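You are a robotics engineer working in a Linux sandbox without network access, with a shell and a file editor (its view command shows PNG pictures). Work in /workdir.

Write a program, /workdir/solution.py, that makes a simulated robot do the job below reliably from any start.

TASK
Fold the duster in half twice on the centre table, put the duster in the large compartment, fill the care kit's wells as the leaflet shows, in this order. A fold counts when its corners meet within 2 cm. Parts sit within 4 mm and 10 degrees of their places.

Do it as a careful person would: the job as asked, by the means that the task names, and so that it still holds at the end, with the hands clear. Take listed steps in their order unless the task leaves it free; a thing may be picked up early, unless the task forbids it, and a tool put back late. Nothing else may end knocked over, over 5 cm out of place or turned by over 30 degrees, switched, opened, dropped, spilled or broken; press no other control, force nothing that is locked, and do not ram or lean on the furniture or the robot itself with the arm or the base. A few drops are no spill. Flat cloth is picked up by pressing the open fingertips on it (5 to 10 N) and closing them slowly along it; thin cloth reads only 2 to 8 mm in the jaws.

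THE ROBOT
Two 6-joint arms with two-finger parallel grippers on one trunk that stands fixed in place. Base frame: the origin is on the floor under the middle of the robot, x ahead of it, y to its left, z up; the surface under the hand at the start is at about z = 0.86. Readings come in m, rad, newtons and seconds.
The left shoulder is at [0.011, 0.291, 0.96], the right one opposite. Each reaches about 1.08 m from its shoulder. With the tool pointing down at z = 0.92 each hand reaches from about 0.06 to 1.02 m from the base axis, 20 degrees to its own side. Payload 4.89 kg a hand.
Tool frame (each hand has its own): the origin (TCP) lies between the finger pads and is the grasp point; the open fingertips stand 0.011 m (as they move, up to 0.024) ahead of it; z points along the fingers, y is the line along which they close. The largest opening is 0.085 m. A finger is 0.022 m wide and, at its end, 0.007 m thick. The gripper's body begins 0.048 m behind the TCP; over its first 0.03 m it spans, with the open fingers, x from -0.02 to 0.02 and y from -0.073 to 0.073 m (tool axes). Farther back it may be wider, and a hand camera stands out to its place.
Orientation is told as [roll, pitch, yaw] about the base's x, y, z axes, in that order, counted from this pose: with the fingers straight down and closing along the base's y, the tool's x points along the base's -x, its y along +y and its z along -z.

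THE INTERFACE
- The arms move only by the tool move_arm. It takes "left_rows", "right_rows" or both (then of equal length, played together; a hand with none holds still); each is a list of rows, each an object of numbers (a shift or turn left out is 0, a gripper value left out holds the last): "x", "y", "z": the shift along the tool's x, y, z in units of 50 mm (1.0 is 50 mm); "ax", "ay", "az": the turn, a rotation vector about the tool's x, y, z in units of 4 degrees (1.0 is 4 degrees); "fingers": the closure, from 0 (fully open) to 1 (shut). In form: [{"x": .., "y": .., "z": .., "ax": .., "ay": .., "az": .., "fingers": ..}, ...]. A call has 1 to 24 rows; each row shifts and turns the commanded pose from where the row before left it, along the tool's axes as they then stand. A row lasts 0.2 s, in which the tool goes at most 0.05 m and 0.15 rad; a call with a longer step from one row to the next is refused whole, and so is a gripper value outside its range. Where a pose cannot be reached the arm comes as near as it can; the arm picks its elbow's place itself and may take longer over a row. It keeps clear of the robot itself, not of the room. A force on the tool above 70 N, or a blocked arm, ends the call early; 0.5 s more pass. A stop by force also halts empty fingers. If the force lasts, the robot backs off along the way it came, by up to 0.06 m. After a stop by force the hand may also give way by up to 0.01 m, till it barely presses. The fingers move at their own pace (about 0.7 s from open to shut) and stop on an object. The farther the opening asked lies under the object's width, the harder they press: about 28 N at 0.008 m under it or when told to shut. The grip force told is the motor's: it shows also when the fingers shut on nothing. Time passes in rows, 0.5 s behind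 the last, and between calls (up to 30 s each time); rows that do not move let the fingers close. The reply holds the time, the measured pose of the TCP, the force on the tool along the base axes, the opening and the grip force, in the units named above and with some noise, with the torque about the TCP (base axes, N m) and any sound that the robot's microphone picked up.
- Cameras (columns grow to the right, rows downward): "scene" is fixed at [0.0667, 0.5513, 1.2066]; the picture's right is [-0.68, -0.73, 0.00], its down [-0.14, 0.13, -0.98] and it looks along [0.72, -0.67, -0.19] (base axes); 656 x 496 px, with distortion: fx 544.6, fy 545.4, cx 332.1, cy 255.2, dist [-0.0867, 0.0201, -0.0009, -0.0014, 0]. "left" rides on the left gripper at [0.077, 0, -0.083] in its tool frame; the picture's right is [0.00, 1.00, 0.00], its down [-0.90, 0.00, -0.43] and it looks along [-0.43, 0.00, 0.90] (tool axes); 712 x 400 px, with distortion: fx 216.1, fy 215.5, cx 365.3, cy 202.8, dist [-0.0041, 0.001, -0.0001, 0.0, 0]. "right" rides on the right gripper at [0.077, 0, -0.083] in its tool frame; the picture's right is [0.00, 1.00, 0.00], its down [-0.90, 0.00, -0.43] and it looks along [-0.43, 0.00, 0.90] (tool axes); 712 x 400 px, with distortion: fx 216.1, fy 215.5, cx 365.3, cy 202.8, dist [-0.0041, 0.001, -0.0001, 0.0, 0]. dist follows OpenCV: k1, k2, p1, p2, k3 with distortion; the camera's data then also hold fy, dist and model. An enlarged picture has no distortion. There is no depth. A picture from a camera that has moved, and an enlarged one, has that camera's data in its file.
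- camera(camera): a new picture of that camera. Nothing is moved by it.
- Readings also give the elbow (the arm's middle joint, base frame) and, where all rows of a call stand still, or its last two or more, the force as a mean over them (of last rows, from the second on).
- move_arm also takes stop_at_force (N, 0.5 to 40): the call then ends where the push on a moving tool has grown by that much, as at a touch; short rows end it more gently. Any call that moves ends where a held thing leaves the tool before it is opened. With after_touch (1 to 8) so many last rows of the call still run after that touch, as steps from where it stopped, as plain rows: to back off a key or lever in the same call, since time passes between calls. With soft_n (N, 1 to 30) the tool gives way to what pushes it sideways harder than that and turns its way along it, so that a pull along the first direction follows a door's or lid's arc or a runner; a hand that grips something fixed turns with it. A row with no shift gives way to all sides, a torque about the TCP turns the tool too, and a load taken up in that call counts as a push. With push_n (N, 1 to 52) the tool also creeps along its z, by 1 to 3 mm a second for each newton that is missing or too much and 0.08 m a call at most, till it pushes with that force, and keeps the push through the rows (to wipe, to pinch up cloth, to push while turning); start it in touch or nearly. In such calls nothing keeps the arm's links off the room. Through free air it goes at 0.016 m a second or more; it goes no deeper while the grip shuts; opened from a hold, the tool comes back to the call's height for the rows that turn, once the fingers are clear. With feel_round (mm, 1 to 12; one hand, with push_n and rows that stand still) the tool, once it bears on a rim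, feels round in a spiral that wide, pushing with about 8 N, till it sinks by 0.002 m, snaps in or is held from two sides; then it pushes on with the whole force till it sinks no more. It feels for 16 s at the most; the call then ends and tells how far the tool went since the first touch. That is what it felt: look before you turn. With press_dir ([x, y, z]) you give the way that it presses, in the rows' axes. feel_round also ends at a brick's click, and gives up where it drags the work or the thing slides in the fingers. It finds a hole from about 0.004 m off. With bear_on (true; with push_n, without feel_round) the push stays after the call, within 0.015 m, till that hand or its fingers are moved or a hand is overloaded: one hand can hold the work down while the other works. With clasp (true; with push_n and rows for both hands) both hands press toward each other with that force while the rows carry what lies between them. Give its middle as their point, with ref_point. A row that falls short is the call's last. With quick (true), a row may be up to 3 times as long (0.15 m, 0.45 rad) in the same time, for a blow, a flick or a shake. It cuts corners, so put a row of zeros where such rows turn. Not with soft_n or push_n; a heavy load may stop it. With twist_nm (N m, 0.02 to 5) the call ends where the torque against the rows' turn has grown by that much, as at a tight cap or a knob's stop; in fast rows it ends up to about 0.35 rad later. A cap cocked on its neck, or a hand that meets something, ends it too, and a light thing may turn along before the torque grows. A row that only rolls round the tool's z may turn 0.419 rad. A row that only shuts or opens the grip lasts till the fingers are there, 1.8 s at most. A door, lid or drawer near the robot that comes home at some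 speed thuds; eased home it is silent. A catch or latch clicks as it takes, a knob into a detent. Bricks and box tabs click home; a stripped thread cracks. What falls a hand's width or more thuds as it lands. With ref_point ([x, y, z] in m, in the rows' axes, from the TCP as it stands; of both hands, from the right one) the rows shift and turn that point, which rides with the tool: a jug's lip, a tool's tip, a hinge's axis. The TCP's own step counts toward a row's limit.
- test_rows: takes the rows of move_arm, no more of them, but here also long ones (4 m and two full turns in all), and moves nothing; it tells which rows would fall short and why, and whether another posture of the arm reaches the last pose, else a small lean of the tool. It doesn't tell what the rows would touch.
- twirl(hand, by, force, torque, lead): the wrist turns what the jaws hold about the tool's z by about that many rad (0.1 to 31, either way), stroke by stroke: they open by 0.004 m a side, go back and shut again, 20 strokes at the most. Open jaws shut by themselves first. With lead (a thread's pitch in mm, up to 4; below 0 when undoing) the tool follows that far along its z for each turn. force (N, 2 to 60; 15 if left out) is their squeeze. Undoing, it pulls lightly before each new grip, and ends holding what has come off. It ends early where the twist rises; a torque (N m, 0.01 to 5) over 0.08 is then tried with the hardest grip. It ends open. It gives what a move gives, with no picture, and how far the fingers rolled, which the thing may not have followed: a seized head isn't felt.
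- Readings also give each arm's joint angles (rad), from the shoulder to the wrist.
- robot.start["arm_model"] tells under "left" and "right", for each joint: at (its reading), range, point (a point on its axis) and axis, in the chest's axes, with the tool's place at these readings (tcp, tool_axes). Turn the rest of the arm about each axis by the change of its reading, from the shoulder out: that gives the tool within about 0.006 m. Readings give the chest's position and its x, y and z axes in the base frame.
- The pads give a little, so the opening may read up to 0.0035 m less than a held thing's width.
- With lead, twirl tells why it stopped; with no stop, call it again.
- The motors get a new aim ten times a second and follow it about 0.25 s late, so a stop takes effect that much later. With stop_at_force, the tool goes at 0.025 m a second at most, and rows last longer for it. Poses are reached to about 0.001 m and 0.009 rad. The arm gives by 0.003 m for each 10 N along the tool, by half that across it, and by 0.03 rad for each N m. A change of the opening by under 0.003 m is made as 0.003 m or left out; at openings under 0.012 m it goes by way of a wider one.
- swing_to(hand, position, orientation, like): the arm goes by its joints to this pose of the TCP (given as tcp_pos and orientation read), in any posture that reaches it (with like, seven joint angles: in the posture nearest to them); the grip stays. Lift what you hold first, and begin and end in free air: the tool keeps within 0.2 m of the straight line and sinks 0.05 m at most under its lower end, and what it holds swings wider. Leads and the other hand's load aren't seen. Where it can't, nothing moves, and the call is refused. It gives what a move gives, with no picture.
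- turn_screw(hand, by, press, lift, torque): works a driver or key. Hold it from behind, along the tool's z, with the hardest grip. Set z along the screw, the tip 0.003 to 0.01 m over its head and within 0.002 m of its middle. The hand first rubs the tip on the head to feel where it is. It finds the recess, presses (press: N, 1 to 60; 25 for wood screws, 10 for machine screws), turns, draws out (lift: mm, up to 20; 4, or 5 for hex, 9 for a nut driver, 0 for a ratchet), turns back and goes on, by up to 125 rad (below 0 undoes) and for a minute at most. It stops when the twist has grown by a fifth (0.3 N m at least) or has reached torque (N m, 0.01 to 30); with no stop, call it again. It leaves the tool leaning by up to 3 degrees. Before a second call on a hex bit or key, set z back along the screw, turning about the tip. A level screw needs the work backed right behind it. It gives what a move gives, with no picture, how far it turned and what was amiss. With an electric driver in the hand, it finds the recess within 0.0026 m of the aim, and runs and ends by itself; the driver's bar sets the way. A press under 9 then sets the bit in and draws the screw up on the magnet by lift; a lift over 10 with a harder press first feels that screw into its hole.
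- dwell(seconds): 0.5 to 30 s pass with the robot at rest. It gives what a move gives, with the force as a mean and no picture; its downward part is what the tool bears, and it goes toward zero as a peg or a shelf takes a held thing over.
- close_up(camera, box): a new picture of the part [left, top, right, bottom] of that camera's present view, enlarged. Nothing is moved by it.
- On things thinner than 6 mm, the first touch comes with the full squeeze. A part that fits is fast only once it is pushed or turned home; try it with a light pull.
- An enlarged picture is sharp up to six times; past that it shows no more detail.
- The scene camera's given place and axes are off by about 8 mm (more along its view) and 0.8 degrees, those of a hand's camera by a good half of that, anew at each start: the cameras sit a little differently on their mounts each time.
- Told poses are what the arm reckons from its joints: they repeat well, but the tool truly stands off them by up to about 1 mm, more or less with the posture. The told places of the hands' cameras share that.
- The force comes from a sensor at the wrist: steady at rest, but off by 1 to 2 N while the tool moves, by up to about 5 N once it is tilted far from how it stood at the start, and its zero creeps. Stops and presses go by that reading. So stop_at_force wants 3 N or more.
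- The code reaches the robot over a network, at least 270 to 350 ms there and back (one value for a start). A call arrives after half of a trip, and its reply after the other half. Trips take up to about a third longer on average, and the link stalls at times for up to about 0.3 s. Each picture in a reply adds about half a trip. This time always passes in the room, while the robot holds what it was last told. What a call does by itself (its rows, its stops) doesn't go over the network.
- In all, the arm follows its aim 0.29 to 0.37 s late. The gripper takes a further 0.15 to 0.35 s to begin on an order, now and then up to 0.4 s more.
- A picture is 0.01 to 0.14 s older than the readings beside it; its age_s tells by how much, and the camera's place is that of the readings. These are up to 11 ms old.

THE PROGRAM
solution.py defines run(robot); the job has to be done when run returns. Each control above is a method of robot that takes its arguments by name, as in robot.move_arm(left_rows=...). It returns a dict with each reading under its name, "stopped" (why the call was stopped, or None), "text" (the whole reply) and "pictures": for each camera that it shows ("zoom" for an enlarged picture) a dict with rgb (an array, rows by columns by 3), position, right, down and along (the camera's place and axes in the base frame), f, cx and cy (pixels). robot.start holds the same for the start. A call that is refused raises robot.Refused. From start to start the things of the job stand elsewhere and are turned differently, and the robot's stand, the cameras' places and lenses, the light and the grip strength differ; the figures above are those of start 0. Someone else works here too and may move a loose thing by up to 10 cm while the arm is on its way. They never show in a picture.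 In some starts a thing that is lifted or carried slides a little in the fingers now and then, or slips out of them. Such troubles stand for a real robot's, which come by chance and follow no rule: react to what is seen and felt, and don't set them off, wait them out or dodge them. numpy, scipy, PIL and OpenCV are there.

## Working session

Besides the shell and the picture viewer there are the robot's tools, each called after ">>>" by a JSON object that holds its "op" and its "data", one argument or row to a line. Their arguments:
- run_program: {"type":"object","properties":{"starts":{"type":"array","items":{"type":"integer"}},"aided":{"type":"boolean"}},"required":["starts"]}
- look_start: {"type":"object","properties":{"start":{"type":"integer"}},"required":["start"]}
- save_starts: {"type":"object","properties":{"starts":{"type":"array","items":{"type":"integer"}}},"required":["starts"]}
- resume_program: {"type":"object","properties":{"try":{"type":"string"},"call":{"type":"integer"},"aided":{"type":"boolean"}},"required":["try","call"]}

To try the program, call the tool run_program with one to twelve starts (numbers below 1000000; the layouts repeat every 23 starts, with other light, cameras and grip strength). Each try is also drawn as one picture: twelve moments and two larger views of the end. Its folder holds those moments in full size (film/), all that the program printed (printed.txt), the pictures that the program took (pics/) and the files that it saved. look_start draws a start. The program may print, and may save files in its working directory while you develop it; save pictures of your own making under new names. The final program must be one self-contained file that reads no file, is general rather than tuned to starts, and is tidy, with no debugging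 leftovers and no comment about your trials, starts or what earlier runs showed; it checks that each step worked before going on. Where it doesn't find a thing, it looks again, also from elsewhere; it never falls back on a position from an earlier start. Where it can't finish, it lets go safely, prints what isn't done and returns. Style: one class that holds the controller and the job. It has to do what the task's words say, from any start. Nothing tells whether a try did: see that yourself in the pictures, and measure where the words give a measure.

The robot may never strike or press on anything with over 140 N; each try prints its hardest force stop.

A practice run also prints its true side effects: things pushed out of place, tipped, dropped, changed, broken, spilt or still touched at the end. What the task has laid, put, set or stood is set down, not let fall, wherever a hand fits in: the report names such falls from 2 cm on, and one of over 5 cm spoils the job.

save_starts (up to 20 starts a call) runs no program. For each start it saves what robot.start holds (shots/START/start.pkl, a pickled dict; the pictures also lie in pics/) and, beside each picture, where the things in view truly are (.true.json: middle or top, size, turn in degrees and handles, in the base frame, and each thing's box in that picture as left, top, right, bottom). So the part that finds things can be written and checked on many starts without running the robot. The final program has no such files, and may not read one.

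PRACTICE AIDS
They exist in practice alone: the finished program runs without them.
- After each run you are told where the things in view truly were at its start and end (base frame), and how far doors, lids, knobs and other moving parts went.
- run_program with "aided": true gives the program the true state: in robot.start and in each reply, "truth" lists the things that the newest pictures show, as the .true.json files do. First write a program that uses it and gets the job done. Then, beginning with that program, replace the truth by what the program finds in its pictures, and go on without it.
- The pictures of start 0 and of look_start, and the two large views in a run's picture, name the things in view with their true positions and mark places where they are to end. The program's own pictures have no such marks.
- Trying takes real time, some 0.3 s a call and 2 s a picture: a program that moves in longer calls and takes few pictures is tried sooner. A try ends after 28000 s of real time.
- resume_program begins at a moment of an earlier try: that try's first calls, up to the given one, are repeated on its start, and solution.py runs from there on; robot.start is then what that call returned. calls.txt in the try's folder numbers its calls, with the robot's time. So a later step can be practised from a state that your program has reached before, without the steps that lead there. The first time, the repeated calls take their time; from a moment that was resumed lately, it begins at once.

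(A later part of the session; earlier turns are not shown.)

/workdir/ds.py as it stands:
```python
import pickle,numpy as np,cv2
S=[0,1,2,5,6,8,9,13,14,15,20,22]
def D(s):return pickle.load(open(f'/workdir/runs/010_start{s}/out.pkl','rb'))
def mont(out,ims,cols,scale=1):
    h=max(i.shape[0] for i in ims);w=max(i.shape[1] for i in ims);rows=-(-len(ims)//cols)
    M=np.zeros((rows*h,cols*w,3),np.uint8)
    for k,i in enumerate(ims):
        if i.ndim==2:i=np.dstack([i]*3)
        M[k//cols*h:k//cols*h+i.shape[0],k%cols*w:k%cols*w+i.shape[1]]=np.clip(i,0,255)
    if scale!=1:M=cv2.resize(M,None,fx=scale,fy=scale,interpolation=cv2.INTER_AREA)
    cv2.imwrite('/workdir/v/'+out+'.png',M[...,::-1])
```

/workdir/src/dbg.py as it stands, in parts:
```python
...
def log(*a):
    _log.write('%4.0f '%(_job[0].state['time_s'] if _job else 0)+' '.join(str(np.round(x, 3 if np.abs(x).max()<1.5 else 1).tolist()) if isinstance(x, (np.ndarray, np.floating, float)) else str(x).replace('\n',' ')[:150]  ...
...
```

View /workdir/v/a.png

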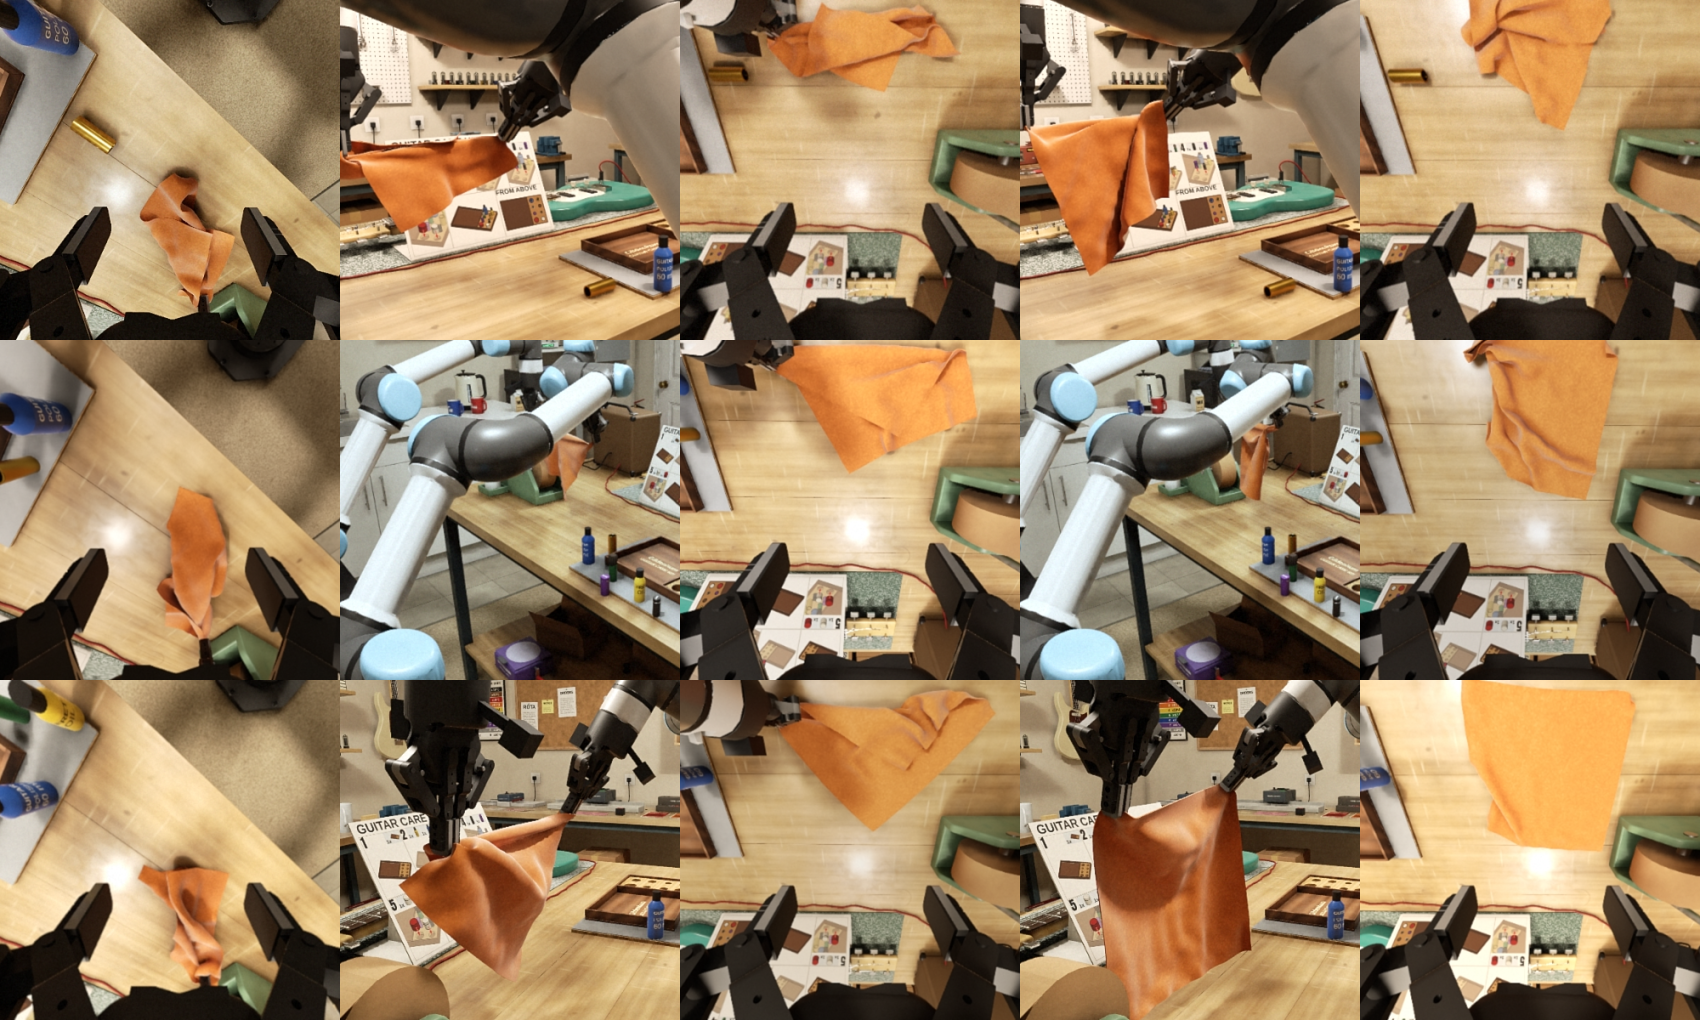

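```bash
cd /workdir; cut -c1-260 runs/009_start11/log.txt | grep -v '^ *#'; cat > tmp/a.py <<'E'
from ds import *
import glob
ims=[]
for f in ('076_left','086_left','087_right','090_scene','092_left','093_right','096_left','097_right','105_left','115_scene','117_left','127_left'):
    im=cv2.imread(f'runs/009_start11/pics/{f}.png')[...,::-1]
    if 'scene' in f:im=im[30:430,0:500]
    else: im=im[:,106:606]
    ims.append(im)
mont('a',ims,4,0.85)
E
PYTHONPATH=.:$PYTHONPATH python3 tmp/a.py
```

```text
look t 128.6 open 0.99 [[0.628, 0.048, 0.861], [0.922, 0.035, 0.861], [0.935, 0.332, 0.861], [0.651, 0.324, 0.871]] | R [0.5498, -0.2009, 1.1491] 0.0851 L [0.7208, 0.1893, 1.1693] 0.0851
pressed t 135.1 open 0.99 [[0.629, 0.047, 0.861], [0.922, 0.035, 0.861], [0.935, 0.332, 0.861], [0.651, 0.324, 0.87]] | R [0.6428, 0.0598, 0.8835] 0.0363 L [0.6619, 0.3085, 0.8846] 0.0363
shut t 139.7 open 0.94 [[0.641, 0.046, 0.862], [0.907, 0.038, 0.861], [0.917, 0.334, 0.861], [0.654, 0.33, 0.871]] | R [0.6424, 0.06, 0.8853] 0.0023 L [0.6624, 0.3079, 0.8857] 0.002
lifted t 140.9 open 0.9 [[0.639, 0.047, 0.893], [0.901, 0.042, 0.861], [0.908, 0.337, 0.861], [0.648, 0.324, 0.89]] | R [0.6406, 0.0605, 0.9149] 0.0023 L [0.6615, 0.3093, 0.916] 0.002
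hang t 146.1 open 0.11 [[0.635, 0.056, 1.128], [0.631, 0.083, 0.863], [0.777, 0.332, 0.874], [0.747, 0.311, 1.124]] | R [0.6419, 0.0684, 1.1511] 0.0023 L [0.7548, 0.2916, 1.1505] 0.002
half t 150.5 open 0.71 [[0.815, -0.033, 0.958], [0.677, 0.071, 0.861], [0.78, 0.331, 0.863], [0.929, 0.221, 0.951]] | R [0.8213, -0.0203, 0.981] 0.0023 L [0.9326, 0.2012, 0.9798] 0.002
down t 155.8 open 0.47 [[0.687, 0.068, 0.871], [0.679, 0.065, 0.861], [0.754, 0.346, 0.863], [0.776, 0.332, 0.874]] | R [0.693, 0.0804, 0.8932] 0.0023 L [0.7841, 0.3088, 0.8952] 0.002
open t 159.1 open 0.47 [[0.677, 0.071, 0.869], [0.678, 0.065, 0.861], [0.754, 0.346, 0.863], [0.774, 0.333, 0.874]] | R [0.6926, 0.0801, 0.8939] 0.0251 L [0.784, 0.3086, 0.8954] 0.0251
look t 169.2 open 0.48 [[0.666, 0.077, 0.861], [0.678, 0.065, 0.861], [0.754, 0.346, 0.863], [0.774, 0.333, 0.874]] | R [0.5517, -0.2008, 1.1459] 0.0851 L [0.7207, 0.1894, 1.1649] 0.0851
pressed t 177.0 open 0.49 [[0.661, 0.08, 0.861], [0.679, 0.065, 0.861], [0.754, 0.346, 0.863], [0.774, 0.333, 0.874]] | R [0.7934, 0.044, 0.8861] 0.0432 L [0.695, 0.0778, 0.8853] 0.0432
shut t 185.8 open 0.45 [[0.66, 0.08, 0.872], [0.686, 0.079, 0.861], [0.744, 0.336, 0.863], [0.762, 0.323, 0.874]] | R [0.7924, 0.0453, 0.8874] 0.0069 L [0.6945, 0.0783, 0.8873] 0.0073
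lifted t 187.7 open 0.45 [[0.659, 0.081, 0.902], [0.686, 0.079, 0.888], [0.744, 0.335, 0.863], [0.762, 0.322, 0.874]] | R [0.7952, 0.0434, 0.9159] 0.0023 L [0.6931, 0.0777, 0.9167] 0.0059
hang t 191.7 open 0.08 [[0.695, 0.22, 1.174], [0.702, 0.195, 1.157], [0.73, 0.21, 0.892], [0.741, 0.206, 0.906]] | R [0.7032, 0.0802, 1.1868] 0.0023 L [0.702, 0.1859, 1.1866] 0.004
half t 196.7 open 0.35 [[0.841, 0.22, 0.971], [0.85, 0.195, 0.952], [0.645, 0.215, 0.861], [0.671, 0.207, 0.861]] | R [0.8508, 0.0794, 0.9808] 0.0023 L [0.8508, 0.1868, 0.9812] 0.004
down t 201.9 open 0.24 [[0.663, 0.227, 0.887], [0.67, 0.201, 0.87], [0.643, 0.214, 0.865], [0.67, 0.207, 0.861]] | R [0.6709, 0.0861, 0.8984] 0.0023 L [0.6707, 0.1925, 0.8991] 0.004
look t 212.9 open 0.24 [[0.651, 0.223, 0.871], [0.664, 0.2, 0.865], [0.644, 0.214, 0.864], [0.671, 0.207, 0.861]] | R [0.5519, -0.1995, 1.1481] 0.0851 L [0.7221, 0.1883, 1.167] 0.0848
```

View /workdir/v/a.png

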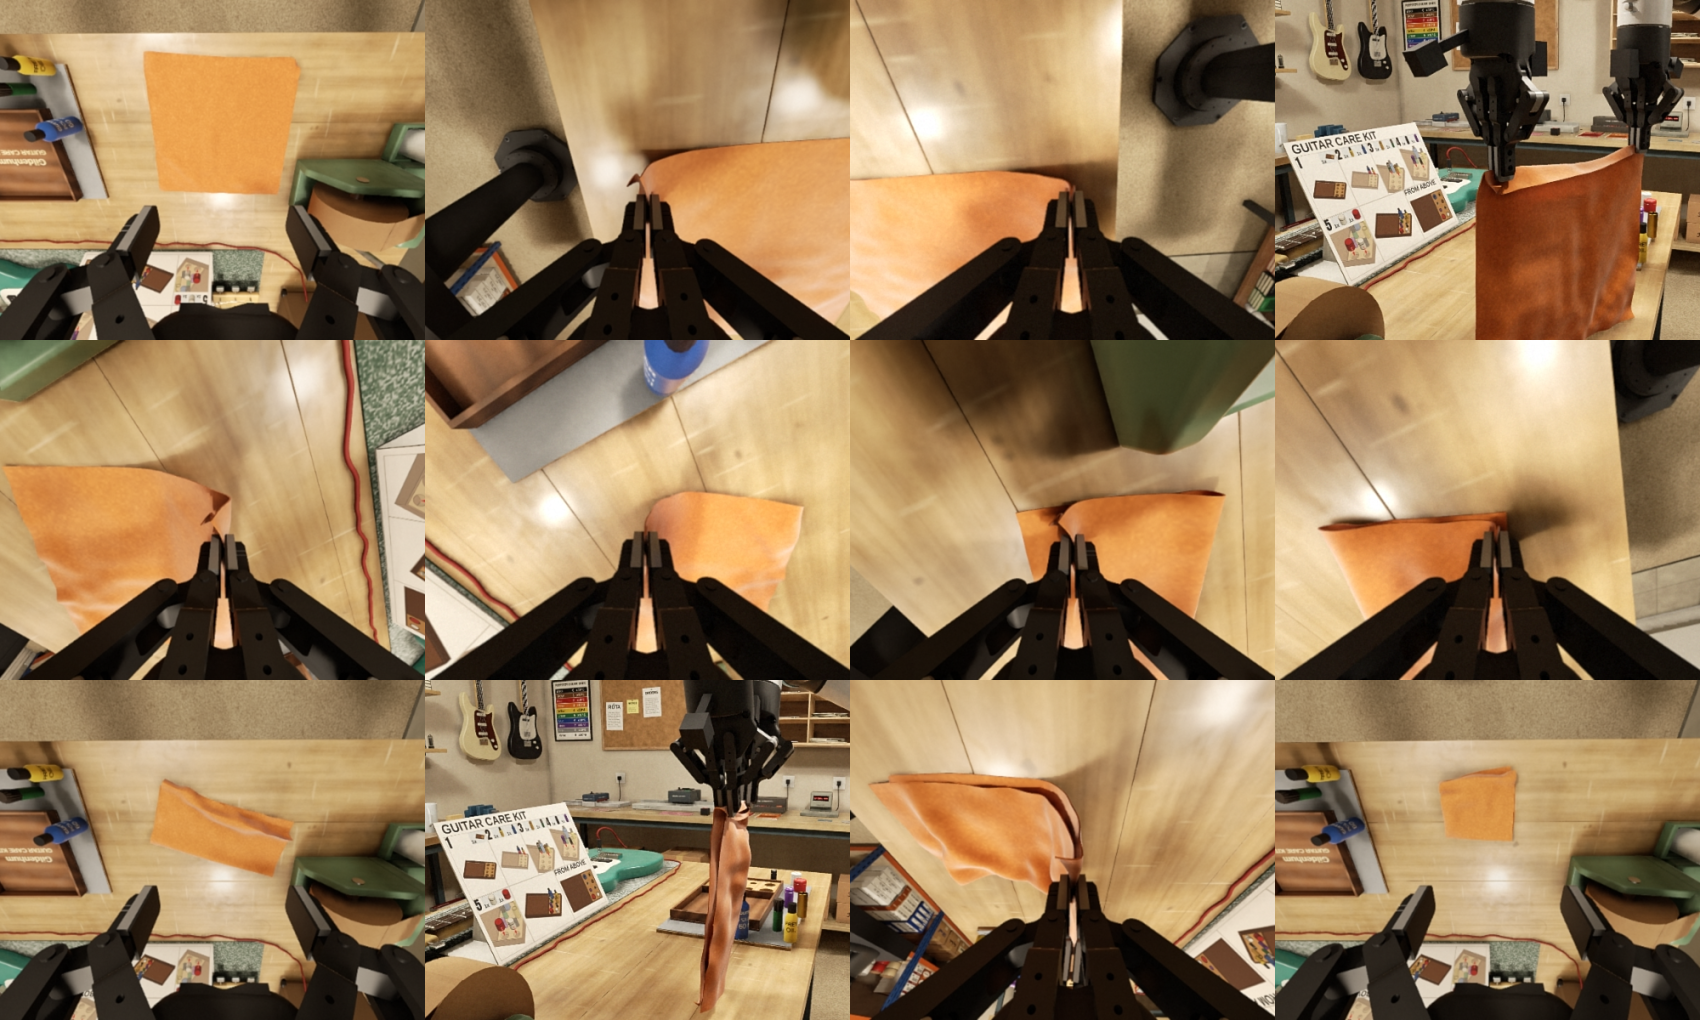

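```bash
cd /workdir
cat > tmp/a.py <<'E'
from ds import *
import glob
ims=[]
src=[D(s)['zone']['rgb'] for s in (0,1,5,9,13,22)]+[cv2.imread(f)[...,::-1] for f in ('runs/007_start11/pics/057_left.png','runs/007_start0/pics/058_left.png','runs/009_start11/pics/096_left.png')]
for im in src:
    L=np.log(cv2.GaussianBlur(im.astype(np.float32),(0,0),0.8)+20)
    a=L[...,0]-L[...,1];b=L[...,1]-L[...,2]
    f=lambda x,lo,hi:cv2.applyColorMap(np.clip((x-lo)/(hi-lo)*255,0,255).astype(np.uint8),cv2.COLORMAP_TURBO)[...,::-1]
    ims+=[np.hstack([im[:330,130:530],f(a,0,0.6)[:330,130:530],f(b,0,0.8)[:330,130:530]])]
mont('a',ims,2,0.72)
E
PYTHONPATH=.:$PYTHONPATH python3 tmp/a.py
```

```text
(no output)
```

View /workdir/v/a.png

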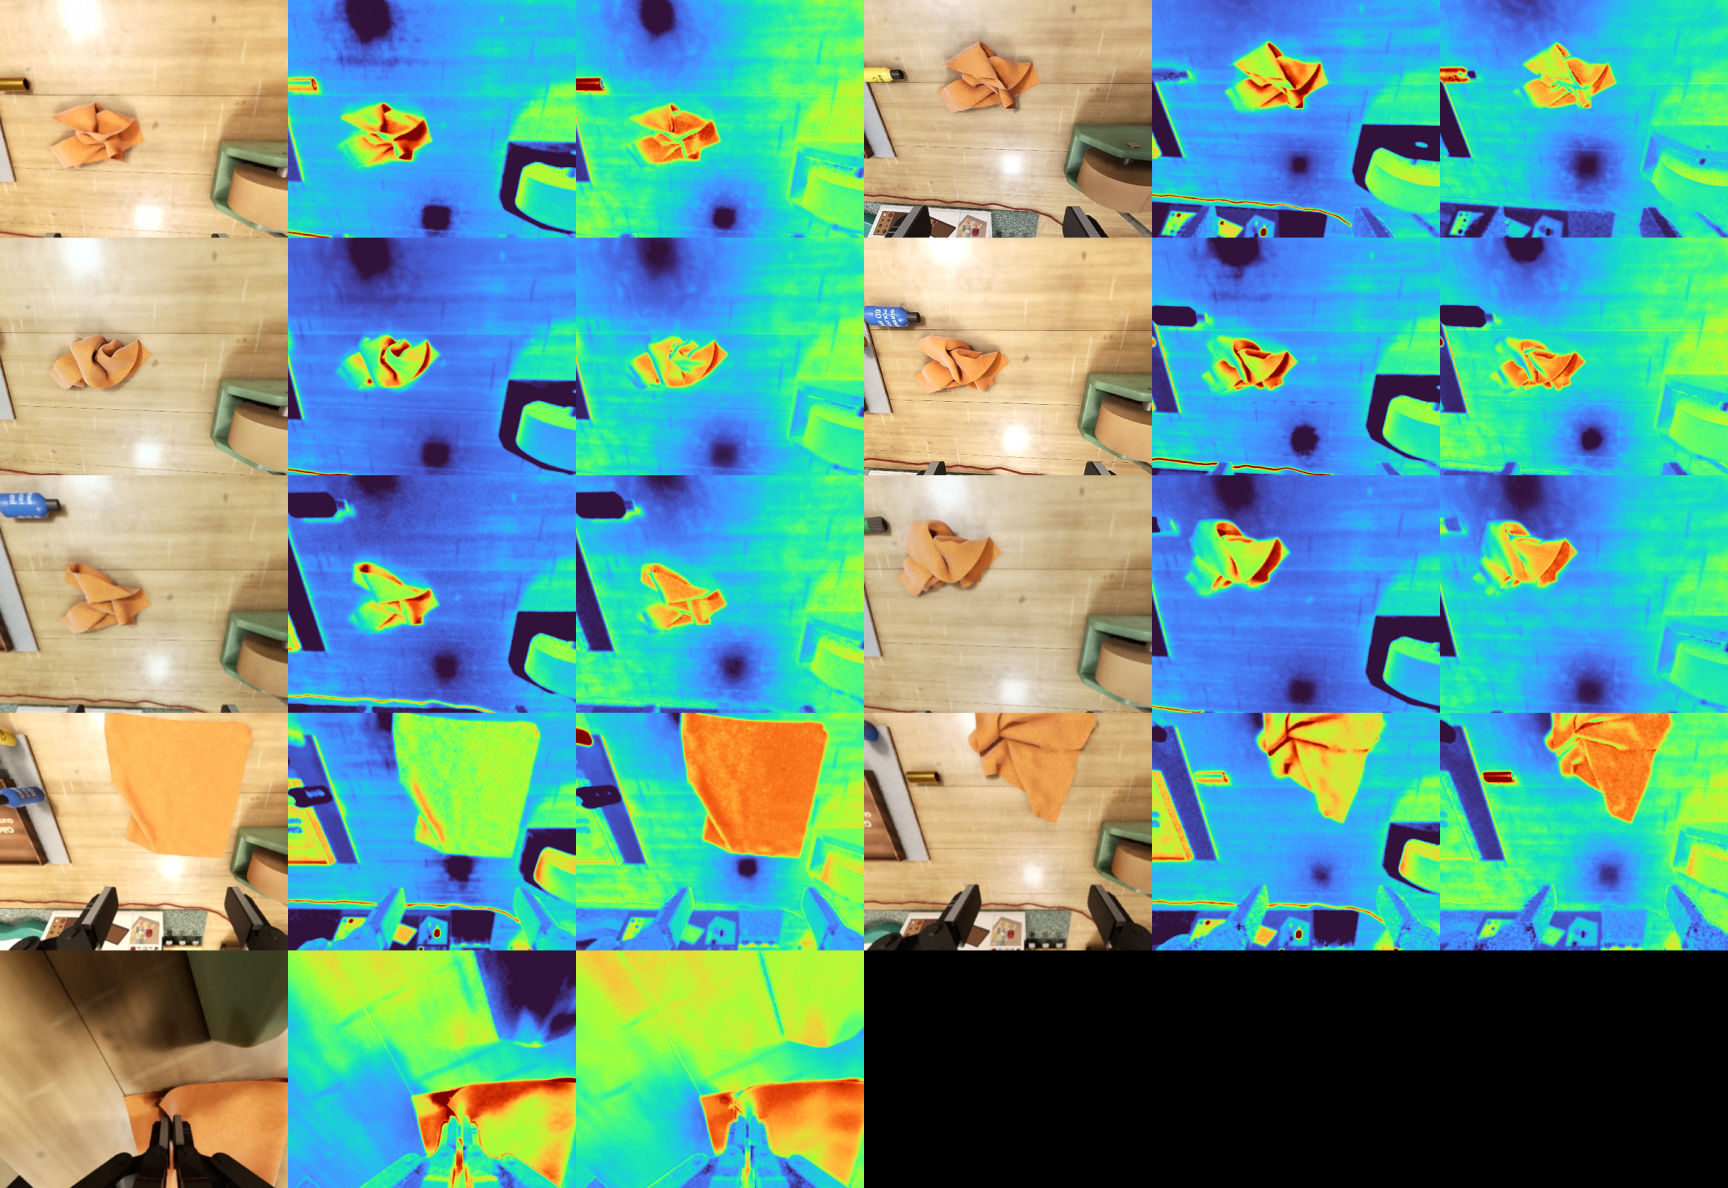

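```bash
cd /workdir; cat > tmp/a.py <<'E'
from ds import *
import glob
ims=[]
src=[D(s)['zone']['rgb'] for s in (0,1,2,5,8,9,13,14,22)]+[cv2.imread(f)[...,::-1] for f in ('runs/007_start11/pics/057_left.png','runs/007_start0/pics/058_left.png','runs/009_start11/pics/096_left.png','runs/009_start11/pics/097_right.png','runs/009_start11/pics/087_right.png','runs/009_start11/pics/117_left.png')]
for im in src:
    L=cv2.GaussianBlur(im.astype(np.float32),(0,0),0.8)
    a=L[...,0]-L[...,1];b=L[...,1]-L[...,2]
    f=lambda x,lo,hi:cv2.applyColorMap(np.clip((x-lo)/(hi-lo)*255,0,255).astype(np.uint8),cv2.COLORMAP_TURBO)[...,::-1]
    ims+=[np.hstack([im[:330,130:530],f(a,0,100)[:330,130:530]])]
mont('a',ims,3,0.7)
E
PYTHONPATH=.:$PYTHONPATH python3 tmp/a.py
```

```text
(no output)
```

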